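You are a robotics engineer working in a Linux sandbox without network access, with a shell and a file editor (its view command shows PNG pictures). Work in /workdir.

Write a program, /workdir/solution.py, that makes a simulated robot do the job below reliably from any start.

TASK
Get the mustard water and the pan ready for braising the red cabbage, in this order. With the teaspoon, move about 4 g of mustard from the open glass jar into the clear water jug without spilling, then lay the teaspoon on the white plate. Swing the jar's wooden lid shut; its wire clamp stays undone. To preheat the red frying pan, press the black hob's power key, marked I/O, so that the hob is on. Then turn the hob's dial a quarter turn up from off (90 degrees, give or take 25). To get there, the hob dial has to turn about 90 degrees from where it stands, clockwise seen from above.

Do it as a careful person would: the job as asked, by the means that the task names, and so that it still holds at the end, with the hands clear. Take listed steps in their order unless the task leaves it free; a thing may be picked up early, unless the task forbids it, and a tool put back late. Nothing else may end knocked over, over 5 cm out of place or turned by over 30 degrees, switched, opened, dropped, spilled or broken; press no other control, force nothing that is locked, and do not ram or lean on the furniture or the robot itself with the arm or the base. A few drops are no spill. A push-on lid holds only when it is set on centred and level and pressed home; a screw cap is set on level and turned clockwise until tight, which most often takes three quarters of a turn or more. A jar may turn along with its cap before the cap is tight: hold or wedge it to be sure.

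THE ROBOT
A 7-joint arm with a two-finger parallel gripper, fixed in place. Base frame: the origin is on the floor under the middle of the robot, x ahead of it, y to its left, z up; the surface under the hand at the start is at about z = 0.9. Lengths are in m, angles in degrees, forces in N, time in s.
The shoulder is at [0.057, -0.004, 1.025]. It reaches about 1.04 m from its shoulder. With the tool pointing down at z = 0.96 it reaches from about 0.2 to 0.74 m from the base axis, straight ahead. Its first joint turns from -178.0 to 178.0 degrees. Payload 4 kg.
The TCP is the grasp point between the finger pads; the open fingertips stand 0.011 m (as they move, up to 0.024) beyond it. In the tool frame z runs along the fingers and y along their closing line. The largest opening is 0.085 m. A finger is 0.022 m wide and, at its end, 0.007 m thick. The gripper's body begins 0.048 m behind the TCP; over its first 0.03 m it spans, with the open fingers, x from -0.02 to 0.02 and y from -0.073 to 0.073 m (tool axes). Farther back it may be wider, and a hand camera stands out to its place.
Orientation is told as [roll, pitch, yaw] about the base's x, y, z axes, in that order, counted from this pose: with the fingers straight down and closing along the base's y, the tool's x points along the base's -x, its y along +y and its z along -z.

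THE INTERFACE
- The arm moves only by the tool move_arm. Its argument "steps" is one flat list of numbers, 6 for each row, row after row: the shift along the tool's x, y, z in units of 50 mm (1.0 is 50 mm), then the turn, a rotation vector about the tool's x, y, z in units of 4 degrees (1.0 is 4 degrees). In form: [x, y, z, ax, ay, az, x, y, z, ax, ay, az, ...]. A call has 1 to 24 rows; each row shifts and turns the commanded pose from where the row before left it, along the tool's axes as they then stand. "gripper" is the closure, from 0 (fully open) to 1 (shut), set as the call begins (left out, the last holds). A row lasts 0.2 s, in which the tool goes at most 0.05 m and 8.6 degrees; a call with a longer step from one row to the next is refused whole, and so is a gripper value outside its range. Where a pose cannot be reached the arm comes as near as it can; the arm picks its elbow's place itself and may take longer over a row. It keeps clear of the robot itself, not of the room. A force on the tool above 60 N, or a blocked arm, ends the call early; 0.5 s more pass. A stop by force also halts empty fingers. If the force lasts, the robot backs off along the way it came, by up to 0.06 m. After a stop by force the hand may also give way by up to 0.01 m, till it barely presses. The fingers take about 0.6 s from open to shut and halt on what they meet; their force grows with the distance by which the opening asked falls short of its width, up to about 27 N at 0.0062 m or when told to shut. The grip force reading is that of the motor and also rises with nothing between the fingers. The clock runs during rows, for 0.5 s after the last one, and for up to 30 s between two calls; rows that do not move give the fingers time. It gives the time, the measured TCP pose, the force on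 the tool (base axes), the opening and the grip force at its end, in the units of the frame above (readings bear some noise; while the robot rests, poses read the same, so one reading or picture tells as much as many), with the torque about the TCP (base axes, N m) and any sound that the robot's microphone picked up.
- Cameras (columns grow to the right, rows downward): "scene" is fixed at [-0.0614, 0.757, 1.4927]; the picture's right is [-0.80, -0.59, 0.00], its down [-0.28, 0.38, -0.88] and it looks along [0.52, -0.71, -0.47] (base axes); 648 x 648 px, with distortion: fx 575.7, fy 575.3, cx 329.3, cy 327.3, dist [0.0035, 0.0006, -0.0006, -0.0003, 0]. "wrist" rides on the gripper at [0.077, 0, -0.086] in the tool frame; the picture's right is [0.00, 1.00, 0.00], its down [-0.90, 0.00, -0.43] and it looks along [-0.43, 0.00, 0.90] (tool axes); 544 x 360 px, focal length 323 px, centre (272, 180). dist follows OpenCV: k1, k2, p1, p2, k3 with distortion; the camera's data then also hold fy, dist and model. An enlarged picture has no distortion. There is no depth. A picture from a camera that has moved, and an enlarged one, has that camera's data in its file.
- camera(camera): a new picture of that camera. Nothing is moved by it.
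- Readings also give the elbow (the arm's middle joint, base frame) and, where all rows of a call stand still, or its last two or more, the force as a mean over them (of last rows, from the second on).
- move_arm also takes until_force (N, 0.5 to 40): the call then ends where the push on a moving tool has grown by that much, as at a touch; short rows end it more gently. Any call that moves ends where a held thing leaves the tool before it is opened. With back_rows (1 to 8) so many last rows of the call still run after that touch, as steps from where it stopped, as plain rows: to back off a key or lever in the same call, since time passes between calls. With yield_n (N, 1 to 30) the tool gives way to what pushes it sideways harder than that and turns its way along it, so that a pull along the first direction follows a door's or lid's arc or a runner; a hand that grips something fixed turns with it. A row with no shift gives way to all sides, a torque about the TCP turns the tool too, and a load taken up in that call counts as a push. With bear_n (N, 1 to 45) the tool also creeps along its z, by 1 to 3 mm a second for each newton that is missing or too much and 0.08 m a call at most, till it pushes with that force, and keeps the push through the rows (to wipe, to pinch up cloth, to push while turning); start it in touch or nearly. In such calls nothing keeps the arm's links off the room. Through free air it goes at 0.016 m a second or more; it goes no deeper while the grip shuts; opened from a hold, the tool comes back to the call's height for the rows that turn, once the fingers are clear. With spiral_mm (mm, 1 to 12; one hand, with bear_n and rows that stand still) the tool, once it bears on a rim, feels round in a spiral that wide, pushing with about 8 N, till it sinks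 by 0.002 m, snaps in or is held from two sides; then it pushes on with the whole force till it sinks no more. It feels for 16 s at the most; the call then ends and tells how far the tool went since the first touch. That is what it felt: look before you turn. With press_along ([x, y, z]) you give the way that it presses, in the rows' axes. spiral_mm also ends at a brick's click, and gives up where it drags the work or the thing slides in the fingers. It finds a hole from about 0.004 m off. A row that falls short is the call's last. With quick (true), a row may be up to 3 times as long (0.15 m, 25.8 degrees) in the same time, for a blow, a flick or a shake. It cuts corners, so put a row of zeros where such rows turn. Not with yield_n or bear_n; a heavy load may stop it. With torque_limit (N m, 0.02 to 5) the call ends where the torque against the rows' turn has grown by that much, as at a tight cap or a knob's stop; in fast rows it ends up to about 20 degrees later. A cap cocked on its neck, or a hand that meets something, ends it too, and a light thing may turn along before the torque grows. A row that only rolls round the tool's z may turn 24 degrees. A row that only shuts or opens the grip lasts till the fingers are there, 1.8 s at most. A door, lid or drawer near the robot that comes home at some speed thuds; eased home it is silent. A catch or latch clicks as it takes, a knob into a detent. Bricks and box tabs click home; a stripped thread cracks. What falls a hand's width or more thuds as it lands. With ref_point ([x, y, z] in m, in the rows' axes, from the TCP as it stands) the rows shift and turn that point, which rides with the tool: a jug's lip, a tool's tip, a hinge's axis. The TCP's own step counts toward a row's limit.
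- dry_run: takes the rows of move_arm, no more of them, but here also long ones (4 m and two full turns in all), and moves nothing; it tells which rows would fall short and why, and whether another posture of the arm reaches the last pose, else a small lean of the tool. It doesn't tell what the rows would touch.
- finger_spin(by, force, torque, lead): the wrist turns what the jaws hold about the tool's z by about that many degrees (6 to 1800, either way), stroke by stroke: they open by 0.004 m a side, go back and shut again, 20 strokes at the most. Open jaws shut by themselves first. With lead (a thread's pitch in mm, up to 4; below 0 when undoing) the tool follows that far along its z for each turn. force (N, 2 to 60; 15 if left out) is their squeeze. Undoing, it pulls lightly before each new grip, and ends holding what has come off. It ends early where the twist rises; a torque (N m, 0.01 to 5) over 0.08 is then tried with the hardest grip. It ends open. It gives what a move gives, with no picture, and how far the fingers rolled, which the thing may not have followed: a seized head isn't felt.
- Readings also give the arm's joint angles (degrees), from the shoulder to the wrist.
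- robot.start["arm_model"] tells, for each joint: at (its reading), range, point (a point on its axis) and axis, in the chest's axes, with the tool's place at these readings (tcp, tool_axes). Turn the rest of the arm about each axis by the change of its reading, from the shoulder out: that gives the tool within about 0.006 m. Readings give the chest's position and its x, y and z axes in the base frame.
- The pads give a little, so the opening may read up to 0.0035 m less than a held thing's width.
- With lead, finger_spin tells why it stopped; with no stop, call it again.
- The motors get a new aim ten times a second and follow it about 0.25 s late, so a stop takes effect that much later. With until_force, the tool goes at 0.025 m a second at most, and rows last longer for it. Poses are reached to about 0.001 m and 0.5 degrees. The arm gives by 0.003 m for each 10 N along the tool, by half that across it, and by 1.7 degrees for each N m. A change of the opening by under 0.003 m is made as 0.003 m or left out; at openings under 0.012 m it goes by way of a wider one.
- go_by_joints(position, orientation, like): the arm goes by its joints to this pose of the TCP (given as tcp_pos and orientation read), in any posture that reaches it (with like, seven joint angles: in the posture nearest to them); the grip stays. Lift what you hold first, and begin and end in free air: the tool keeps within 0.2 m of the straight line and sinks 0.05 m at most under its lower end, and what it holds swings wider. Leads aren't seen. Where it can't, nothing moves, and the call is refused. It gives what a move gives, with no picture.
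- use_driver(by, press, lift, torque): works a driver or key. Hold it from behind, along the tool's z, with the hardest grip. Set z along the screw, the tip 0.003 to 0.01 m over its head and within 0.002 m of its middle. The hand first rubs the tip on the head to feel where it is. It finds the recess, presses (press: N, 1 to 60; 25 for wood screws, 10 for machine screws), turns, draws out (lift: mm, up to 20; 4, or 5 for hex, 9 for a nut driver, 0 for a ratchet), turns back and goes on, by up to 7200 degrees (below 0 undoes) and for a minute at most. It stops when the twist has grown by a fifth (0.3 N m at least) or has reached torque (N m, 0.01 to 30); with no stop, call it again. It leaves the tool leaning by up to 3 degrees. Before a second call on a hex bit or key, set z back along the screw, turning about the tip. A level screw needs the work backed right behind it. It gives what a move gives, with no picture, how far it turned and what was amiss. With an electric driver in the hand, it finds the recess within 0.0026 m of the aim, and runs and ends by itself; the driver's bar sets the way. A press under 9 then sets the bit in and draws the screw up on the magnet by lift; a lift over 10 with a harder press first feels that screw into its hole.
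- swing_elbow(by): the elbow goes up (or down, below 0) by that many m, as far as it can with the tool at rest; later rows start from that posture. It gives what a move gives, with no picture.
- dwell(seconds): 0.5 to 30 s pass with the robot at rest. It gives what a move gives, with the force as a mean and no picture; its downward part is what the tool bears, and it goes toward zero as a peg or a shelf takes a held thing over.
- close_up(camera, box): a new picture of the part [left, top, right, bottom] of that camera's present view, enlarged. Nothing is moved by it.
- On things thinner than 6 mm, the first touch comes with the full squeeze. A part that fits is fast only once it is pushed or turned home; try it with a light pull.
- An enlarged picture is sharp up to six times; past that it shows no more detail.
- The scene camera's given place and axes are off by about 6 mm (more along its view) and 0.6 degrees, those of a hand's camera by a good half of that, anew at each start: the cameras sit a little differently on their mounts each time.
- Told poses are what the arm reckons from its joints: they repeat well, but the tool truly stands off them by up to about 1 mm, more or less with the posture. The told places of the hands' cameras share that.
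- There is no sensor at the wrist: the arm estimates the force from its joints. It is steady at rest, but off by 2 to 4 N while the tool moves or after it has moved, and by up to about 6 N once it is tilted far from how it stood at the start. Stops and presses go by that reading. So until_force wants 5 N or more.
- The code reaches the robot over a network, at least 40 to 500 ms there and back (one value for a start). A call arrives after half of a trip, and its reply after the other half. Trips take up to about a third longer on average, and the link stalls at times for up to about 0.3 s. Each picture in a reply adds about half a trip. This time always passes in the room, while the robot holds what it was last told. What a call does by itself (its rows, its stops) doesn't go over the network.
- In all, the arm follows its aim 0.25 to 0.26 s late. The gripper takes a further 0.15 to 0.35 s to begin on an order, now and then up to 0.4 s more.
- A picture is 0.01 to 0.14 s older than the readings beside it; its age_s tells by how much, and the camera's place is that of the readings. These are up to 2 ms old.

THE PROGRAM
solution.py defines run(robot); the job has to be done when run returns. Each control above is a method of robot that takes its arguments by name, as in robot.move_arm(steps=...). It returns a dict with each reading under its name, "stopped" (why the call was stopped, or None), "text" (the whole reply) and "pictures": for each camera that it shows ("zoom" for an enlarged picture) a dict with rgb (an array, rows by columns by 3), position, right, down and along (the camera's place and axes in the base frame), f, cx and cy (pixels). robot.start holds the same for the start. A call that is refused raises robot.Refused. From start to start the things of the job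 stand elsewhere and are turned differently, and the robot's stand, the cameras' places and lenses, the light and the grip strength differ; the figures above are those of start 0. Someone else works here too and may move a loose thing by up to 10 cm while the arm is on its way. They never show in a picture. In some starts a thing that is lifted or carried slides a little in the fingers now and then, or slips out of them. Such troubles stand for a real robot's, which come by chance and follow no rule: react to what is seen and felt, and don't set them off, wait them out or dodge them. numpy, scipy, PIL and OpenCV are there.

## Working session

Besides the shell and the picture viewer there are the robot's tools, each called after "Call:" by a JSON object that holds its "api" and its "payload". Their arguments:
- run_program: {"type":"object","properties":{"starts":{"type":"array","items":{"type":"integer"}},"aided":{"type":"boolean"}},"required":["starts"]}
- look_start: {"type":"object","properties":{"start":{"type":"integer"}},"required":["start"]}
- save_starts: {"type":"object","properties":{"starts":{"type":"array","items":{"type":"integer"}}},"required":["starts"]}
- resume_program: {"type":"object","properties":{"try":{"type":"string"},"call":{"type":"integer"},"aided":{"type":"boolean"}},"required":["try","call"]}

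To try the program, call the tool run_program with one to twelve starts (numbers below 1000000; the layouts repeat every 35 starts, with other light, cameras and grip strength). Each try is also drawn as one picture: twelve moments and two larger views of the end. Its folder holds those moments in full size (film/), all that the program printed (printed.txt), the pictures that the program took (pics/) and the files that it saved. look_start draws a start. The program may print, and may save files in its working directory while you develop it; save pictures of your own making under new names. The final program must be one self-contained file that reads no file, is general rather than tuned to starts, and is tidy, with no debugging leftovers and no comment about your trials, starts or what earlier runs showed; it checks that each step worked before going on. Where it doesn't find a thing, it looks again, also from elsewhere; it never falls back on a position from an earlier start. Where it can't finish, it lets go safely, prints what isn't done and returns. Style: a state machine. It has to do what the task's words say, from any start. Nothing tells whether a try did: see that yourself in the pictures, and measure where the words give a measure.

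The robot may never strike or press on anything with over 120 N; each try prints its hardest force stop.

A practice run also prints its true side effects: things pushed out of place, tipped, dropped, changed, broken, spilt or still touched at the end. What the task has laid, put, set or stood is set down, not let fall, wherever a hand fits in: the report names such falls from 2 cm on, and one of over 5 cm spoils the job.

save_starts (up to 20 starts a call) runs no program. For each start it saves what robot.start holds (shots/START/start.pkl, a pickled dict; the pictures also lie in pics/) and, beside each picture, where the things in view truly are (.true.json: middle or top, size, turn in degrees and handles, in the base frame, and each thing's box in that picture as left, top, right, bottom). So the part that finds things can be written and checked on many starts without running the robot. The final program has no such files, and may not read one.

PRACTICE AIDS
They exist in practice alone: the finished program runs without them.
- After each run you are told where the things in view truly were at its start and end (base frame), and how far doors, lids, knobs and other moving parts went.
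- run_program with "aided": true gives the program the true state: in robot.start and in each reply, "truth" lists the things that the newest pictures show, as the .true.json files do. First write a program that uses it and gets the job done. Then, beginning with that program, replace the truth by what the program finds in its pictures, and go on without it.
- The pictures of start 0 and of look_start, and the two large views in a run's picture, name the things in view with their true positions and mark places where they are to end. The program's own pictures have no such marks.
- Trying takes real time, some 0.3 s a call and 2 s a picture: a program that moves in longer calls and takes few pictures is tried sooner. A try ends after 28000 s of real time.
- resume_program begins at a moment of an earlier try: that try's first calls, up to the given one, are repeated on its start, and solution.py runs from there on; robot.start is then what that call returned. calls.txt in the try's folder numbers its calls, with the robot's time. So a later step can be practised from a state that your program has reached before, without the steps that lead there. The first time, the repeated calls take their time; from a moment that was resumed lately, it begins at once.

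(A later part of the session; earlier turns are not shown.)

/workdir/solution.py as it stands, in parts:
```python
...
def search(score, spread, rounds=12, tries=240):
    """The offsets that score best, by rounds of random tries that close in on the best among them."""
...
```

Call:
{"api": "run_program", "payload": {"starts": [805,806,807,808,809,810,811,812,813,814,815,816], "aided": true}}

```text
start 805: the program ran to its end; ended at 49 s after 24 calls; force stops 0; side effects: none; picture: runs/074_start805/film.png
truly, at the start (base frame, m): teaspoon middle [0.26, 0.294, 0.907], turned -101.0 degrees; clip-top mustard jar middle [0.65, 0.351, 0.957], turned -76.0 degrees; water jug middle [0.329, 0.067, 0.972], turned -115.0 degrees; side plate middle [0.344, -0.195, 0.91], turned 3.0 degrees; wooden jar lid middle [0.67, 0.272, 1.022], turned to 125.0 degrees (shut 0.0, open 125.0); hob power key middle [0.587, -0.145, 0.952], slid to -0.0 (shut 0.0, open 0.002); hob dial middle [0.587, -0.335, 0.965], turned to 0.0 degrees (shut 0.0, open 235.0); silicone turner middle [0.647, -0.015, 0.908], turned 180.0 degrees
truly, at the end (base frame, m): teaspoon middle [0.26, 0.294, 0.907], turned -101.0 degrees; clip-top mustard jar middle [0.65, 0.351, 0.957], turned -76.0 degrees; water jug middle [0.329, 0.067, 0.972], turned -115.0 degrees; side plate middle [0.344, -0.195, 0.91], turned 3.0 degrees; wooden jar lid middle [0.65, 0.35, 1.021], turned to -0.0 degrees (shut 0.0, open 125.0); hob power key middle [0.587, -0.145, 0.952], slid to -0.0 (shut 0.0, open 0.002); hob dial middle [0.587, -0.335, 0.965], turned to 0.0 degrees (shut 0.0, open 235.0); wire clamp lever middle [0.637, 0.401, 1.017], turned to 152.7 degrees (shut 0.0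, open 155.0); wire clamp loop middle [0.635, 0.413, 1.005], turned to 235.0 degrees (shut 0.0, open 235.0); wire clamp bow middle [0.631, 0.427, 1.006], slid to -0.0 (shut 0.0, open 0.009); heap of mustard middle [0.603, 0.303, 0.927]; hot dog bun middle [0.656, 0.24, 0.931]; frankfurter sausage middle [0.65, 0.247, 0.927]; little mustard dish middle [0.603, 0.303, 0.918], turned 7.0 degrees; burlap cloth middle [0.664, 0.329, 0.901], its own corners [[0.467, 0.436, 0.901], [0.617, 0.109, 0.901], [0.862, 0.222, 0.901], [0.715, 0.55, 0.901]], 100% lying open; silicone turner middle [0.647, -0.015, 0.908], turned 180.0 degrees
truly, parts that move: wooden jar lid turns from 0 (shut) to 125 (open) degrees: 125 at the start, -0 to 125 on the way, -0 at the end; hob power key slides from 0 (shut) to 2 (open) mm: -0 at the start, -0 to -0 on the way, -0 at the end; hob dial turns from 0 (shut) to 235 (open) degrees: 0 at the start, 0 to 0 on the way, 0 at the end; wire clamp lever turns from 0 (shut) to 155 (open) degrees: 155 at the start, 152.7 to 155 on the way, 152.7 at the end; wire clamp loop turns from 0 (shut) to 235 (open) degrees: 235 at the start, 235 to 235 on the way, 235 at the end; wire clamp bow slides from 0 (shut) to 9 (open) mm: -0 at the start, -0 to -0 on the way, -0 at the end

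start 806: the program ran to its end; ended at 48 s after 24 calls; force stops 0; side effects: none; picture: runs/074_start806/film.png
truly, at the start (base frame, m): teaspoon middle [0.329, 0.429, 0.907], turned 22.0 degrees; clip-top mustard jar middle [0.65, 0.351, 0.957], turned -76.0 degrees; water jug middle [0.32, 0.128, 0.972], turned -171.0 degrees; side plate middle [0.38, -0.205, 0.91], turned -172.0 degrees; wooden jar lid middle [0.67, 0.272, 1.022], turned to 125.0 degrees (shut 0.0, open 125.0); hob power key middle [0.587, -0.145, 0.952], slid to -0.0 (shut 0.0, open 0.002); hob dial middle [0.587, -0.335, 0.965], turned to 0.0 degrees (shut 0.0, open 235.0); silicone turner middle [0.647, -0.015, 0.908], turned 180.0 degrees
truly, at the end (base frame, m): teaspoon middle [0.329, 0.429, 0.907], turned 22.0 degrees; clip-top mustard jar middle [0.65, 0.351, 0.957], turned -76.0 degrees; water jug middle [0.32, 0.128, 0.972], turned -171.0 degrees; side plate middle [0.38, -0.205, 0.91], turned -172.0 degrees; wooden jar lid middle [0.65, 0.35, 1.021], turned to -0.0 degrees (shut 0.0, open 125.0); hob power key middle [0.587, -0.145, 0.952], slid to -0.0 (shut 0.0, open 0.002); hob dial middle [0.587, -0.335, 0.965], turned to 0.0 degrees (shut 0.0, open 235.0); wire clamp lever middle [0.637, 0.401, 1.017], turned to 152.4 degrees (shut 0.0, open 155.0); wire clamp loop middle [0.634, 0.413, 1.005], turned to 235.0 degrees (shut 0.0, open 235.0); wire clamp bow middle [0.63, 0.427, 1.006], slid to -0.0 (shut 0.0, open 0.009); heap of mustard middle [0.596, 0.294, 0.927]; hot dog bun middle [0.656, 0.24, 0.931]; frankfurter sausage middle [0.65, 0.247, 0.927]; little mustard dish middle [0.595, 0.294, 0.918], turned -175.0 degrees; burlap cloth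 middle [0.664, 0.329, 0.901], its own corners [[0.467, 0.436, 0.901], [0.617, 0.109, 0.901], [0.862, 0.222, 0.901], [0.715, 0.55, 0.901]], 100% lying open; silicone turner middle [0.647, -0.015, 0.908], turned 180.0 degrees
truly, parts that move: wooden jar lid turns from 0 (shut) to 125 (open) degrees: 125 at the start, -0 to 125 on the way, -0 at the end; hob power key slides from 0 (shut) to 2 (open) mm: -0 at the start, -0 to -0 on the way, -0 at the end; hob dial turns from 0 (shut) to 235 (open) degrees: 0 at the start, 0 to 0 on the way, 0 at the end; wire clamp lever turns from 0 (shut) to 155 (open) degrees: 155 at the start, 152.4 to 155 on the way, 152.4 at the end; wire clamp loop turns from 0 (shut) to 235 (open) degrees: 235 at the start, 235 to 235 on the way, 235 at the end; wire clamp bow slides from 0 (shut) to 9 (open) mm: -0 at the start, -0 to -0 on the way, -0 at the end

start 807: the program ran to its end; ended at 49 s after 24 calls; force stops 0; side effects: none; picture: runs/074_start807/film.png
truly, at the start (base frame, m): teaspoon middle [0.296, 0.474, 0.907], turned -48.0 degrees; clip-top mustard jar middle [0.65, 0.351, 0.957], turned -76.0 degrees; water jug middle [0.316, 0.108, 0.972], turned -161.0 degrees; side plate middle [0.348, -0.113, 0.91], turned -91.0 degrees; wooden jar lid middle [0.67, 0.272, 1.022], turned to 125.0 degrees (shut 0.0, open 125.0); hob power key middle [0.587, -0.145, 0.952], slid to -0.0 (shut 0.0, open 0.002); hob dial middle [0.587, -0.335, 0.965], turned to 0.0 degrees (shut 0.0, open 235.0); silicone turner middle [0.647, -0.015, 0.908], turned 180.0 degrees; heap of mustard middle [0.595, 0.294, 0.927]; little mustard dish middle [0.595, 0.293, 0.918], turned -92.0 degrees; hot dog bun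 middle [0.656, 0.24, 0.931]; frankfurter sausage middle [0.65, 0.247, 0.927]
truly, at the end (base frame, m): teaspoon middle [0.296, 0.474, 0.907], turned -48.0 degrees; clip-top mustard jar middle [0.65, 0.351, 0.957], turned -76.0 degrees; water jug middle [0.316, 0.108, 0.972], turned -161.0 degrees; side plate middle [0.348, -0.113, 0.91], turned -91.0 degrees; wooden jar lid middle [0.65, 0.349, 1.021], turned to -0.0 degrees (shut 0.0, open 125.0); hob dial middle [0.587, -0.335, 0.965], turned to 0.0 degrees (shut 0.0, open 235.0); wire clamp lever middle [0.637, 0.401, 1.017], turned to 152.9 degrees (shut 0.0, open 155.0); wire clamp loop middle [0.635, 0.413, 1.005], turned to 235.0 degrees (shut 0.0, open 235.0); wire clamp bow middle [0.631, 0.427, 1.006], slid to -0.0 (shut 0.0, open 0.009); heap of mustard middle [0.595, 0.294, 0.927]; hot dog bun middle [0.656, 0.24, 0.931]; frankfurter sausage middle [0.65, 0.247, 0.927]; little mustard dish middle [0.594, 0.293, 0.918], turned -97.0 degrees; burlap cloth middle [0.664, 0.329, 0.901], its own corners [[0.467, 0.436, 0.901], [0.617, 0.109, 0.901], [0.862, 0.222, 0.901], [0.715, 0.55, 0.901]], 100% lying open; silicone turner middle [0.647, -0.015, 0.908], turned 180.0 degrees
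truly, parts that move: wooden jar lid turns from 0 (shut) to 125 (open) degrees: 125 at the start, -0 to 125 on the way, -0 at the end; hob power key slides from 0 (shut) to 2 (open) mm: -0 at the start, -0 to -0 on the way, -0 at the end; hob dial turns from 0 (shut) to 235 (open) degrees: 0 at the start, 0 to 0 on the way, 0 at the end; wire clamp lever turns from 0 (shut) to 155 (open) degrees: 155 at the start, 152.9 to 155 on the way, 152.9 at the end; wire clamp loop turns from 0 (shut) to 235 (open) degrees: 235 at the start, 235 to 235 on the way, 235 at the end; wire clamp bow slides from 0 (shut) to 9 (open) mm: -0 at the start, -0 to -0 on the way, -0 at the end

start 808: the program ran to its end; ended at 46 s after 24 calls; force stops 0; side effects: none; picture: runs/074_start808/film.png
truly, at the start (base frame, m): teaspoon middle [0.283, 0.319, 0.907], turned 121.0 degrees; clip-top mustard jar middle [0.65, 0.351, 0.957], turned -76.0 degrees; water jug middle [0.344, 0.088, 0.972], turned -54.0 degrees; side plate middle [0.36, -0.311, 0.91], turned -38.0 degrees; wooden jar lid middle [0.67, 0.272, 1.022], turned to 125.0 degrees (shut 0.0, open 125.0); hob power key middle [0.587, -0.145, 0.952], slid to -0.0 (shut 0.0, open 0.002); hob dial middle [0.587, -0.335, 0.965], turned to 0.0 degrees (shut 0.0, open 235.0); silicone turner middle [0.647, -0.015, 0.908], turned 180.0 degrees; heap of mustard middle [0.595, 0.294, 0.927]; hot dog bun middle [0.656, 0.24, 0.931]; little mustard dish middle [0.595, 0.293, 0.918], turned -92.0 degrees; frankfurter sausage middle [0.65, 0.247, 0.927]
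truly, at the end (base frame, m): teaspoon middle [0.283, 0.319, 0.907], turned 121.0 degrees; clip-top mustard jar middle [0.65, 0.35, 0.957], turned -76.0 degrees; water jug middle [0.344, 0.088, 0.972], turned -54.0 degrees; side plate middle [0.36, -0.311, 0.91], turned -38.0 degrees; wooden jar lid middle [0.65, 0.349, 1.021], turned to -0.0 degrees (shut 0.0, open 125.0); hob power key middle [0.587, -0.145, 0.952], slid to -0.0 (shut 0.0, open 0.002); hob dial middle [0.587, -0.335, 0.965], turned to 0.0 degrees (shut 0.0, open 235.0); wire clamp lever middle [0.637, 0.401, 1.017], turned to 152.4 degrees (shut 0.0, open 155.0); wire clamp loop middle [0.634, 0.413, 1.005], turned to 235.0 degrees (shut 0.0, open 235.0); wire clamp bow middle [0.631, 0.427, 1.006], slid to -0.0 (shut 0.0, open 0.009); heap of mustard middle [0.597, 0.294, 0.927]; hot dog bun middle [0.656, 0.24, 0.931]; frankfurter sausage middle [0.65, 0.247, 0.927]; little mustard dish middle [0.597, 0.293, 0.918], turned -40.0 degrees; burlap cloth middle [0.664, 0.329, 0.901], its own corners [[0.467, 0.436, 0.901], [0.617, 0.109, 0.901], [0.862, 0.222, 0.901], [0.715, 0.55, 0.901]], 100% lying open; silicone turner middle [0.647, -0.015, 0.908], turned 180.0 degrees
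truly, parts that move: wooden jar lid turns from 0 (shut) to 125 (open) degrees: 125 at the start, -0 to 125 on the way, -0 at the end; hob power key slides from 0 (shut) to 2 (open) mm: -0 at the start, -0 to -0 on the way, -0 at the end; hob dial turns from 0 (shut) to 235 (open) degrees: 0 at the start, 0 to 0 on the way, 0 at the end; wire clamp lever turns from 0 (shut) to 155 (open) degrees: 155 at the start, 152.4 to 155 on the way, 152.4 at the end; wire clamp loop turns from 0 (shut) to 235 (open) degrees: 235 at the start, 235 to 235 on the way, 235 at the end; wire clamp bow slides from 0 (shut) to 9 (open) mm: -0 at the start, -0 to -0 on the way, -0 at the end

start 809: the program ran to its end; ended at 53 s after 24 calls; force stops 0; side effects: none; picture: runs/074_start809/film.png
truly, at the start (base frame, m): teaspoon middle [0.372, 0.604, 0.907], turned 148.0 degrees; clip-top mustard jar middle [0.65, 0.401, 0.957], turned -76.0 degrees; water jug middle [0.378, 0.202, 0.972], turned 1.0 degrees; side plate middle [0.4, -0.192, 0.91], turned -25.0 degrees; wooden jar lid middle [0.67, 0.322, 1.022], turned to 125.0 degrees (shut 0.0, open 125.0); hob power key middle [0.587, -0.095, 0.952], slid to -0.0 (shut 0.0, open 0.002); hob dial middle [0.587, -0.285, 0.965], turned to 0.0 degrees (shut 0.0, open 235.0); silicone turner middle [0.647, 0.035, 0.908], turned -180.0 degrees
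truly, at the end (base frame, m): teaspoon middle [0.372, 0.604, 0.907], turned 148.0 degrees; clip-top mustard jar middle [0.65, 0.401, 0.957], turned -76.0 degrees; water jug middle [0.378, 0.202, 0.972], turned 1.0 degrees; side plate middle [0.4, -0.192, 0.91], turned -25.0 degrees; wooden jar lid middle [0.65, 0.4, 1.021], turned to -0.0 degrees (shut 0.0, open 125.0); hob power key middle [0.587, -0.095, 0.952], slid to -0.0 (shut 0.0, open 0.002); hob dial middle [0.587, -0.285, 0.965], turned to 0.0 degrees (shut 0.0, open 235.0); wire clamp lever middle [0.637, 0.451, 1.017], turned to 152.5 degrees (shut 0.0, open 155.0); wire clamp loop middle [0.634, 0.463, 1.005], turned to 235.0 degrees (shut 0.0, open 235.0); wire clamp bow middle [0.63, 0.477, 1.006], slid to -0.0 (shut 0.0, open 0.009); heap of mustard middle [0.602, 0.354, 0.927]; hot dog bun middle [0.656, 0.29, 0.931]; frankfurter sausage middle [0.65, 0.297, 0.927]; little mustard dish middle [0.601, 0.353, 0.918], turned -130.0 degrees; burlap cloth middle [0.664, 0.379, 0.901], its own corners [[0.467, 0.486, 0.901], [0.617, 0.159, 0.901], [0.862, 0.272, 0.901], [0.715, 0.6, 0.901]], 100% lying open; silicone turner middle [0.647, 0.035, 0.908], turned -180.0 degrees
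truly, parts that move: wooden jar lid turns from 0 (shut) to 125 (open) degrees: 125 at the start, -0 to 125 on the way, -0 at the end; hob power key slides from 0 (shut) to 2 (open) mm: -0 at the start, -0 to -0 on the way, -0 at the end; hob dial turns from 0 (shut) to 235 (open) degrees: 0 at the start, 0 to 0 on the way, 0 at the end; wire clamp lever turns from 0 (shut) to 155 (open) degrees: 155 at the start, 152.5 to 155 on the way, 152.5 at the end; wire clamp loop turns from 0 (shut) to 235 (open) degrees: 235 at the start, 235 to 235 on the way, 235 at the end; wire clamp bow slides from 0 (shut) to 9 (open) mm: -0 at the start, -0 to -0 on the way, -0 at the end

start 810: the program ran to its end; ended at 46 s after 24 calls; force stops 0; side effects: none; picture: runs/074_start810/film.png
truly, at the start (base frame, m): teaspoon middle [0.416, 0.401, 0.907], turned -95.0 degrees; clip-top mustard jar middle [0.7, 0.351, 0.957], turned -76.0 degrees; water jug middle [0.352, 0.007, 0.972], turned 100.0 degrees; side plate middle [0.439, -0.278, 0.91], turned -144.0 degrees; wooden jar lid middle [0.72, 0.272, 1.022], turned to 125.0 degrees (shut 0.0, open 125.0); hob power key middle [0.637, -0.145, 0.952], slid to -0.0 (shut 0.0, open 0.002); hob dial middle [0.637, -0.335, 0.965], turned to 0.0 degrees (shut 0.0, open 235.0); silicone turner middle [0.697, -0.015, 0.908], turned 180.0 degrees
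truly, at the end (base frame, m): teaspoon middle [0.416, 0.401, 0.907], turned -95.0 degrees; clip-top mustard jar middle [0.7, 0.351, 0.957], turned -76.0 degrees; water jug middle [0.352, 0.007, 0.972], turned 100.0 degrees; side plate middle [0.439, -0.278, 0.91], turned -144.0 degrees; wooden jar lid middle [0.7, 0.35, 1.021], turned to -0.0 degrees (shut 0.0, open 125.0); hob power key middle [0.637, -0.145, 0.952], slid to -0.0 (shut 0.0, open 0.002); hob dial middle [0.637, -0.335, 0.965], turned to 0.0 degrees (shut 0.0, open 235.0); wire clamp lever middle [0.687, 0.401, 1.017], turned to 152.9 degrees (shut 0.0, open 155.0); wire clamp loop middle [0.684, 0.413, 1.005], turned to 235.0 degrees (shut 0.0, open 235.0); wire clamp bow middle [0.681, 0.427, 1.006], slid to -0.0 (shut 0.0, open 0.009); heap of mustard middle [0.645, 0.293, 0.927]; hot dog bun middle [0.706, 0.24, 0.931]; frankfurter sausage middle [0.7, 0.247, 0.927]; little mustard dish middle [0.645, 0.293, 0.918], turned -97.0 degrees; burlap cloth middle [0.714, 0.329, 0.901], its own corners [[0.517, 0.436, 0.901], [0.667, 0.109, 0.901], [0.912, 0.222, 0.901], [0.765, 0.55, 0.901]], 100% lying open; red cabbage shred middle [0.976, 0.099, 0.938], turned -142.0 degrees
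truly, parts that move: wooden jar lid turns from 0 (shut) to 125 (open) degrees: 125 at the start, -0 to 125 on the way, -0 at the end; hob power key slides from 0 (shut) to 2 (open) mm: -0 at the start, -0 to -0 on the way, -0 at the end; hob dial turns from 0 (shut) to 235 (open) degrees: 0 at the start, 0 to 0 on the way, 0 at the end; wire clamp lever turns from 0 (shut) to 155 (open) degrees: 155 at the start, 152.9 to 155 on the way, 152.9 at the end; wire clamp loop turns from 0 (shut) to 235 (open) degrees: 235 at the start, 235 to 235 on the way, 235 at the end; wire clamp bow slides from 0 (shut) to 9 (open) mm: -0 at the start, -0 to -0 on the way, -0 at the end

start 811: the program ran to its end; ended at 44 s after 24 calls; force stops 0; side effects: none; picture: runs/074_start811/film.png
truly, at the start (base frame, m): teaspoon middle [0.299, 0.5, 0.907], turned -66.0 degrees; clip-top mustard jar middle [0.65, 0.401, 0.957], turned -76.0 degrees; water jug middle [0.318, 0.043, 0.972], turned -23.0 degrees; side plate middle [0.364, -0.321, 0.91], turned 33.0 degrees; wooden jar lid middle [0.67, 0.322, 1.022], turned to 125.0 degrees (shut 0.0, open 125.0); hob power key middle [0.587, -0.095, 0.952], slid to -0.0 (shut 0.0, open 0.002); hob dial middle [0.587, -0.285, 0.965], turned to 0.0 degrees (shut 0.0, open 235.0); silicone turner middle [0.648, 0.035, 0.908], turned 180.0 degrees
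truly, at the end (base frame, m): teaspoon middle [0.299, 0.5, 0.907], turned -66.0 degrees; clip-top mustard jar middle [0.65, 0.4, 0.957], turned -75.0 degrees; water jug middle [0.318, 0.043, 0.972], turned -23.0 degrees; side plate middle [0.364, -0.321, 0.91], turned 33.0 degrees; wooden jar lid middle [0.65, 0.399, 1.021], turned to -0.0 degrees (shut 0.0, open 125.0); hob dial middle [0.587, -0.285, 0.965], turned to 0.0 degrees (shut 0.0, open 235.0); wire clamp lever middle [0.636, 0.451, 1.017], turned to 153.1 degrees (shut 0.0, open 155.0); wire clamp loop middle [0.633, 0.462, 1.005], turned to 235.0 degrees (shut 0.0, open 235.0); wire clamp bow middle [0.629, 0.476, 1.006], slid to -0.0 (shut 0.0, open 0.009); heap of mustard middle [0.595, 0.343, 0.927]; hot dog bun middle [0.656, 0.29, 0.931]; frankfurter sausage middle [0.65, 0.297, 0.927]; little mustard dish middle [0.594, 0.343, 0.918], turned -103.0 degrees; burlap cloth middle [0.664, 0.379, 0.901], its own corners [[0.467, 0.486, 0.901], [0.617, 0.159, 0.901], [0.862, 0.272, 0.901], [0.715, 0.6, 0.901]], 100% lying open; silicone turner middle [0.648, 0.035, 0.908], turned 180.0 degrees
truly, parts that move: wooden jar lid turns from 0 (shut) to 125 (open) degrees: 125 at the start, -0 to 125 on the way, -0 at the end; hob power key slides from 0 (shut) to 2 (open) mm: -0 at the start, -0 to -0 on the way, -0 at the end; hob dial turns from 0 (shut) to 235 (open) degrees: 0 at the start, 0 to 0 on the way, 0 at the end; wire clamp lever turns from 0 (shut) to 155 (open) degrees: 155 at the start, 153.1 to 155 on the way, 153.1 at the end; wire clamp loop turns from 0 (shut) to 235 (open) degrees: 235 at the start, 235 to 235 on the way, 235 at the end; wire clamp bow slides from 0 (shut) to 9 (open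) mm: -0 at the start, -0 to -0 on the way, -0 at the end

start 812: the program ran to its end; ended at 44 s after 24 calls; force stops 0; side effects: none; picture: runs/074_start812/film.png
truly, at the start (base frame, m): teaspoon middle [0.241, 0.399, 0.907], turned 85.0 degrees; clip-top mustard jar middle [0.65, 0.351, 0.957], turned -76.0 degrees; water jug middle [0.334, 0.111, 0.972], turned 121.0 degrees; side plate middle [0.362, -0.226, 0.91], turned 35.0 degrees; wooden jar lid middle [0.67, 0.272, 1.022], turned to 125.0 degrees (shut 0.0, open 125.0); hob power key middle [0.587, -0.145, 0.952], slid to -0.0 (shut 0.0, open 0.002); hob dial middle [0.587, -0.335, 0.965], turned to 0.0 degrees (shut 0.0, open 235.0); silicone turner middle [0.647, -0.015, 0.908], turned 180.0 degrees
truly, at the end (base frame, m): teaspoon middle [0.241, 0.399, 0.907], turned 85.0 degrees; clip-top mustard jar middle [0.65, 0.351, 0.957], turned -76.0 degrees; water jug middle [0.334, 0.111, 0.972], turned 121.0 degrees; side plate middle [0.362, -0.226, 0.91], turned 35.0 degrees; wooden jar lid middle [0.65, 0.35, 1.021], turned to -0.0 degrees (shut 0.0, open 125.0); hob dial middle [0.587, -0.335, 0.965], turned to 0.0 degrees (shut 0.0, open 235.0); wire clamp lever middle [0.637, 0.401, 1.017], turned to 153.1 degrees (shut 0.0, open 155.0); wire clamp loop middle [0.634, 0.413, 1.005], turned to 235.0 degrees (shut 0.0, open 235.0); wire clamp bow middle [0.631, 0.427, 1.006], slid to -0.0 (shut 0.0, open 0.009); heap of mustard middle [0.595, 0.294, 0.927]; hot dog bun middle [0.656, 0.24, 0.931]; frankfurter sausage middle [0.65, 0.247, 0.927]; little mustard dish middle [0.595, 0.293, 0.918], turned -94.0 degrees; burlap cloth middle [0.664, 0.329,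 0.901], its own corners [[0.467, 0.436, 0.901], [0.617, 0.109, 0.901], [0.862, 0.222, 0.901], [0.715, 0.55, 0.901]], 100% lying open; silicone turner middle [0.647, -0.015, 0.908], turned 180.0 degrees; red cabbage shred middle [0.925, 0.078, 0.959], turned -137.0 degrees
truly, parts that move: wooden jar lid turns from 0 (shut) to 125 (open) degrees: 125 at the start, -0 to 125 on the way, -0 at the end; hob power key slides from 0 (shut) to 2 (open) mm: -0 at the start, -0 to -0 on the way, -0 at the end; hob dial turns from 0 (shut) to 235 (open) degrees: 0 at the start, 0 to 0 on the way, 0 at the end; wire clamp lever turns from 0 (shut) to 155 (open) degrees: 155 at the start, 153.1 to 155 on the way, 153.1 at the end; wire clamp loop turns from 0 (shut) to 235 (open) degrees: 235 at the start, 235 to 235 on the way, 235 at the end; wire clamp bow slides from 0 (shut) to 9 (open) mm: -0 at the start, -0 to -0 on the way, -0 at the end

start 813: the program ran to its end; ended at 48 s after 24 calls; force stops 0; side effects: none; picture: runs/074_start813/film.png
truly, at the start (base frame, m): teaspoon middle [0.232, 0.472, 0.907], turned 56.0 degrees; clip-top mustard jar middle [0.65, 0.401, 0.957], turned -76.0 degrees; water jug middle [0.346, 0.157, 0.972], turned 158.0 degrees; side plate middle [0.35, -0.187, 0.91], turned 99.0 degrees; wooden jar lid middle [0.67, 0.322, 1.022], turned to 125.0 degrees (shut 0.0, open 125.0); hob power key middle [0.587, -0.095, 0.952], slid to -0.0 (shut 0.0, open 0.002); hob dial middle [0.587, -0.285, 0.965], turned to 0.0 degrees (shut 0.0, open 235.0); silicone turner middle [0.648, 0.035, 0.908], turned 180.0 degrees
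truly, at the end (base frame, m): teaspoon middle [0.232, 0.472, 0.907], turned 56.0 degrees; clip-top mustard jar middle [0.65, 0.4, 0.957], turned -75.0 degrees; water jug middle [0.346, 0.157, 0.972], turned 158.0 degrees; side plate middle [0.35, -0.187, 0.91], turned 99.0 degrees; wooden jar lid middle [0.65, 0.399, 1.021], turned to -0.0 degrees (shut 0.0, open 125.0); hob power key middle [0.587, -0.095, 0.952], slid to -0.0 (shut 0.0, open 0.002); hob dial middle [0.587, -0.285, 0.965], turned to 0.0 degrees (shut 0.0, open 235.0); wire clamp lever middle [0.637, 0.451, 1.017], turned to 152.9 degrees (shut 0.0, open 155.0); wire clamp loop middle [0.634, 0.463, 1.005], turned to 235.0 degrees (shut 0.0, open 235.0); wire clamp bow middle [0.63, 0.477, 1.006], slid to -0.0 (shut 0.0, open 0.009); heap of mustard middle [0.594, 0.349, 0.927]; hot dog bun middle [0.656, 0.29, 0.931]; frankfurter sausage middle [0.65, 0.297, 0.927]; little mustard dish middle [0.594, 0.348, 0.919], turned -24.0 degrees; burlap cloth middle [0.664, 0.379, 0.901], its own corners [[0.467, 0.486, 0.901], [0.617, 0.159, 0.901], [0.862, 0.272, 0.901], [0.715, 0.6, 0.901]], 100% lying open; silicone turner middle [0.648, 0.035, 0.908], turned 180.0 degrees
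truly, parts that move: wooden jar lid turns from 0 (shut) to 125 (open) degrees: 125 at the start, -0 to 125 on the way, -0 at the end; hob power key slides from 0 (shut) to 2 (open) mm: -0 at the start, -0 to -0 on the way, -0 at the end; hob dial turns from 0 (shut) to 235 (open) degrees: 0 at the start, 0 to 0 on the way, 0 at the end; wire clamp lever turns from 0 (shut) to 155 (open) degrees: 155 at the start, 152.9 to 155 on the way, 152.9 at the end; wire clamp loop turns from 0 (shut) to 235 (open) degrees: 235 at the start, 235 to 235 on the way, 235 at the end; wire clamp bow slides from 0 (shut) to 9 (open) mm: -0 at the start, -0 to -0 on the way, -0 at the end

start 814: the program ran to its end; ended at 39 s after 23 calls; force stops 0; side effects: none; picture: runs/074_start814/film.png
truly, at the start (base frame, m): teaspoon middle [0.406, 0.401, 0.907], turned 96.0 degrees; clip-top mustard jar middle [0.65, 0.351, 0.957], turned -76.0 degrees; water jug middle [0.366, 0.105, 0.972], turned -94.0 degrees; side plate middle [0.371, -0.192, 0.91], turned 174.0 degrees; wooden jar lid middle [0.67, 0.272, 1.022], turned to 125.0 degrees (shut 0.0, open 125.0); hob power key middle [0.587, -0.145, 0.952], slid to -0.0 (shut 0.0, open 0.002); hob dial middle [0.587, -0.335, 0.965], turned to 0.0 degrees (shut 0.0, open 235.0); heap of mustard middle [0.595, 0.294, 0.927]; little mustard dish middle [0.595, 0.293, 0.918], turned -92.0 degrees; frankfurter sausage middle [0.65, 0.247, 0.927]; wire clamp lever middle [0.637, 0.401, 1.017], turned to 155.0 degrees (shut 0.0, open 155.0); hot dog bun middle [0.656, 0.24, 0.931]; wire clamp bow middle [0.63, 0.427, 1.007], slid to -0.0 (shut 0.0, open 0.009)
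truly, at the end (base frame, m): teaspoon middle [0.406, 0.401, 0.907], turned 96.0 degrees; clip-top mustard jar middle [0.65, 0.35, 0.957], turned -75.0 degrees; water jug middle [0.366, 0.105, 0.972], turned -94.0 degrees; side plate middle [0.371, -0.192, 0.91], turned 174.0 degrees; wooden jar lid middle [0.65, 0.35, 1.021], turned to -0.0 degrees (shut 0.0, open 125.0); hob power key middle [0.587, -0.145, 0.952], slid to -0.0 (shut 0.0, open 0.002); hob dial middle [0.587, -0.335, 0.965], turned to 0.0 degrees (shut 0.0, open 235.0); wire clamp lever middle [0.637, 0.401, 1.017], turned to 153.2 degrees (shut 0.0, open 155.0); wire clamp loop middle [0.634, 0.413, 1.005], turned to 235.0 degrees (shut 0.0, open 235.0); wire clamp bow middle [0.63, 0.427, 1.006], slid to -0.0 (shut 0.0, open 0.009); heap of mustard middle [0.595, 0.294, 0.927]; hot dog bun middle [0.656, 0.24, 0.931]; frankfurter sausage middle [0.65, 0.247, 0.927]; little mustard dish middle [0.594, 0.293, 0.918], turned -99.0 degrees; burlap cloth middle [0.664, 0.329, 0.901], its own corners [[0.467, 0.436, 0.901], [0.617, 0.109, 0.901], [0.862, 0.222, 0.901], [0.715, 0.55, 0.901]], 100% lying open; silicone turner middle [0.647, -0.015, 0.908], turned 180.0 degrees
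truly, parts that move: wooden jar lid turns from 0 (shut) to 125 (open) degrees: 125 at the start, -0 to 125 on the way, -0 at the end; hob power key slides from 0 (shut) to 2 (open) mm: -0 at the start, -0 to -0 on the way, -0 at the end; hob dial turns from 0 (shut) to 235 (open) degrees: 0 at the start, 0 to 0 on the way, 0 at the end; wire clamp lever turns from 0 (shut) to 155 (open) degrees: 155 at the start, 153.2 to 155 on the way, 153.2 at the end; wire clamp bow slides from 0 (shut) to 9 (open) mm: -0 at the start, -0 to -0 on the way, -0 at the end; wire clamp loop turns from 0 (shut) to 235 (open) degrees: 235 at the start, 235 to 235 on the way, 235 at the end

start 815: the program ran to its end; ended at 40 s after 23 calls; force stops 0; side effects: none; picture: runs/074_start815/film.png
truly, at the start (base frame, m): teaspoon middle [0.343, 0.405, 0.907], turned 142.0 degrees; clip-top mustard jar middle [0.65, 0.351, 0.957], turned -76.0 degrees; water jug middle [0.327, 0.206, 0.972], turned -13.0 degrees; side plate middle [0.393, -0.252, 0.91], turned 13.0 degrees; wooden jar lid middle [0.67, 0.272, 1.022], turned to 125.0 degrees (shut 0.0, open 125.0); hob power key middle [0.587, -0.145, 0.952], slid to -0.0 (shut 0.0, open 0.002); hob dial middle [0.587, -0.335, 0.965], turned to 0.0 degrees (shut 0.0, open 235.0); heap of mustard middle [0.595, 0.294, 0.927]; wire clamp lever middle [0.637, 0.401, 1.017], turned to 155.0 degrees (shut 0.0, open 155.0); little mustard dish middle [0.595, 0.293, 0.918], turned -92.0 degrees; wire clamp loop middle [0.634, 0.413, 1.006], turned to 235.0 degrees (shut 0.0, open 235.0); wire clamp bow middle [0.63, 0.427, 1.007], slid to -0.0 (shut 0.0, open 0.009)
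truly, at the end (base frame, m): teaspoon middle [0.343, 0.405, 0.907], turned 142.0 degrees; clip-top mustard jar middle [0.65, 0.35, 0.957], turned -76.0 degrees; water jug middle [0.327, 0.206, 0.972], turned -13.0 degrees; side plate middle [0.393, -0.252, 0.91], turned 13.0 degrees; wooden jar lid middle [0.65, 0.349, 1.021], turned to -0.0 degrees (shut 0.0, open 125.0); hob power key middle [0.587, -0.145, 0.952], slid to -0.0 (shut 0.0, open 0.002); hob dial middle [0.587, -0.335, 0.965], turned to 0.0 degrees (shut 0.0, open 235.0); wire clamp lever middle [0.637, 0.401, 1.017], turned to 152.7 degrees (shut 0.0, open 155.0); wire clamp loop middle [0.634, 0.413, 1.005], turned to 235.0 degrees (shut 0.0, open 235.0); wire clamp bow middle [0.631, 0.427, 1.006], slid to -0.0 (shut 0.0, open 0.009); heap of mustard middle [0.602, 0.303, 0.927]; hot dog bun middle [0.656, 0.24, 0.931]; frankfurter sausage middle [0.65, 0.247, 0.927]; little mustard dish middle [0.602, 0.303, 0.918], turned -11.0 degrees; burlap cloth middle [0.664, 0.329, 0.901], its own corners [[0.467, 0.436, 0.901], [0.617, 0.109, 0.901], [0.862, 0.222, 0.901], [0.715, 0.55, 0.901]], 100% lying open; red cabbage shred middle [0.926, 0.099, 0.938], turned -142.0 degrees
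truly, parts that move: wooden jar lid turns from 0 (shut) to 125 (open) degrees: 125 at the start, -0 to 125 on the way, -0 at the end; hob power key slides from 0 (shut) to 2 (open) mm: -0 at the start, -0 to -0 on the way, -0 at the end; hob dial turns from 0 (shut) to 235 (open) degrees: 0 at the start, 0 to 0 on the way, 0 at the end; wire clamp lever turns from 0 (shut) to 155 (open) degrees: 155 at the start, 152.7 to 155 on the way, 152.7 at the end; wire clamp loop turns from 0 (shut) to 235 (open) degrees: 235 at the start, 235 to 235 on the way, 235 at the end; wire clamp bow slides from 0 (shut) to 9 (open) mm: -0 at the start, -0 to -0 on the way, -0 at the end

start 816: the program ran to its end; ended at 42 s after 24 calls; force stops 0; side effects: none; picture: runs/074_start816/film.png
truly, at the start (base frame, m): teaspoon middle [0.435, 0.257, 0.907], turned -21.0 degrees; clip-top mustard jar middle [0.7, 0.301, 0.957], turned -76.0 degrees; water jug middle [0.343, -0.015, 0.972], turned -101.0 degrees; side plate middle [0.437, -0.247, 0.91], turned -99.0 degrees; wooden jar lid middle [0.72, 0.222, 1.022], turned to 125.0 degrees (shut 0.0, open 125.0); hob power key middle [0.637, -0.195, 0.952], slid to -0.0 (shut 0.0, open 0.002); hob dial middle [0.637, -0.385, 0.965], turned to 0.0 degrees (shut 0.0, open 235.0); heap of mustard middle [0.645, 0.244, 0.927]; little mustard dish middle [0.645, 0.243, 0.918], turned -92.0 degrees; wire clamp lever middle [0.687, 0.351, 1.017], turned to 155.0 degrees (shut 0.0, open 155.0); frankfurter sausage middle [0.7, 0.197, 0.927]; hot dog bun middle [0.706, 0.19, 0.931]
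truly, at the end (base frame, m): teaspoon middle [0.435, 0.257, 0.907], turned -21.0 degrees; clip-top mustard jar middle [0.7, 0.301, 0.957], turned -75.0 degrees; water jug middle [0.343, -0.015, 0.972], turned -101.0 degrees; side plate middle [0.437, -0.247, 0.91], turned -99.0 degrees; wooden jar lid middle [0.7, 0.3, 1.021], turned to -0.0 degrees (shut 0.0, open 125.0); hob power key middle [0.637, -0.195, 0.952], slid to -0.0 (shut 0.0, open 0.002); hob dial middle [0.637, -0.385, 0.965], turned to 0.0 degrees (shut 0.0, open 235.0); wire clamp lever middle [0.687, 0.351, 1.017], turned to 152.6 degrees (shut 0.0, open 155.0); wire clamp loop middle [0.684, 0.363, 1.005], turned to 235.0 degrees (shut 0.0, open 235.0); wire clamp bow middle [0.68, 0.377, 1.006], slid to -0.0 (shut 0.0, open 0.009); heap of mustard middle [0.649, 0.251, 0.927]; hot dog bun middle [0.706, 0.19, 0.931]; frankfurter sausage middle [0.7, 0.197, 0.927]; little mustard dish middle [0.648, 0.251, 0.918], turned -146.0 degrees; burlap cloth middle [0.714, 0.279, 0.901], its own corners [[0.517, 0.386, 0.901], [0.667, 0.059, 0.901], [0.912, 0.172, 0.901], [0.765, 0.5, 0.901]], 100% lying open; silicone turner middle [0.697, -0.065, 0.908], turned 180.0 degrees
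truly, parts that move: wooden jar lid turns from 0 (shut) to 125 (open) degrees: 125 at the start, -0 to 125 on the way, -0 at the end; hob power key slides from 0 (shut) to 2 (open) mm: -0 at the start, -0 to -0 on the way, -0 at the end; hob dial turns from 0 (shut) to 235 (open) degrees: 0 at the start, 0 to 0 on the way, 0 at the end; wire clamp lever turns from 0 (shut) to 155 (open) degrees: 155 at the start, 152.6 to 155 on the way, 152.6 at the end; wire clamp bow slides from 0 (shut) to 9 (open) mm: -0 at the start, -0 to -0 on the way, -0 at the end; wire clamp loop turns from 0 (shut) to 235 (open) degrees: 235 at the start, 235 to 235 on the way, 235 at the end
```

```bash
cd /workdir && cp final_047.py solution.py && md5sum solution.py && python3 - <<'EOF'
import glob, re, random
used = {int(re.search(r'start(\d+)', r)[1]) for r in glob.glob('runs/*start*')}
same = sorted({int(re.search(r'start(\d+)', r)[1]) % 35 for r in glob.glob('runs/04[67]*')})
print('layouts already run by this build:', same)
random.seed(20261225)
out = []
while len(out) < 12:
    n = random.randrange(1000, 1000000)
    if n not in used and n % 35 not in same and n % 35 not in [m % 35 for m in out]:
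        out.append(n)
print(out, [n % 35 for n in out])
EOF
cat dev/final_check.py | head -60
```

```text
94477370ced0b6828b6d6e52e470b8e7  solution.py
layouts already run by this build: [4, 5, 7, 12, 16, 17, 21, 22, 23, 27, 30, 31, 32, 33, 34]
[935679, 413889, 934720, 272309, 179845, 84188, 268242, 473696, 428811, 977990, 96173, 739831] [24, 14, 10, 9, 15, 13, 2, 6, 26, 20, 28, 1]
import glob, sys, cv2, numpy as np
runs=sorted(glob.glob('/workdir/runs/04[67]_start*'))
def tile(f,t,w=300,h=220):
    im=cv2.imread(f); s=min(w/im.shape[1],h/im.shape[0]); im=cv2.resize(im,None,fx=s,fy=s,interpolation=cv2.INTER_AREA)
    o=np.zeros((h,w,3),np.uint8); o[:im.shape[0],:im.shape[1]]=im
    cv2.rectangle(o,(0,0),(w,14),(255,255,255),-1); cv2.putText(o,t,(2,11),0,0.4,(0,0,0)); return o
def grid(ts,cols,name):
    while len(ts)%cols: ts.append(np.zeros_like(ts[0]))
    cv2.imwrite(name,np.vstack([np.hstack(ts[i:i+cols]) for i in range(0,len(ts),cols)]))
ts=[]
for r in runs:
    z=sorted(glob.glob(r+'/pics/*_zoom.png'))
    for f in z[-2:]: ts.append(tile(f,r.split('start')[1]+' '+f.split('/')[-1][:3]))
grid(ts,6,'/workdir/view/a.png')
ts=[]
for r in runs:
    z=sorted(glob.glob(r+'/film/11_*.png'))
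    ts.append(tile(z[-1],r.split('start')[1],380,330))
grid(ts,5,'/workdir/view/b.png')
```

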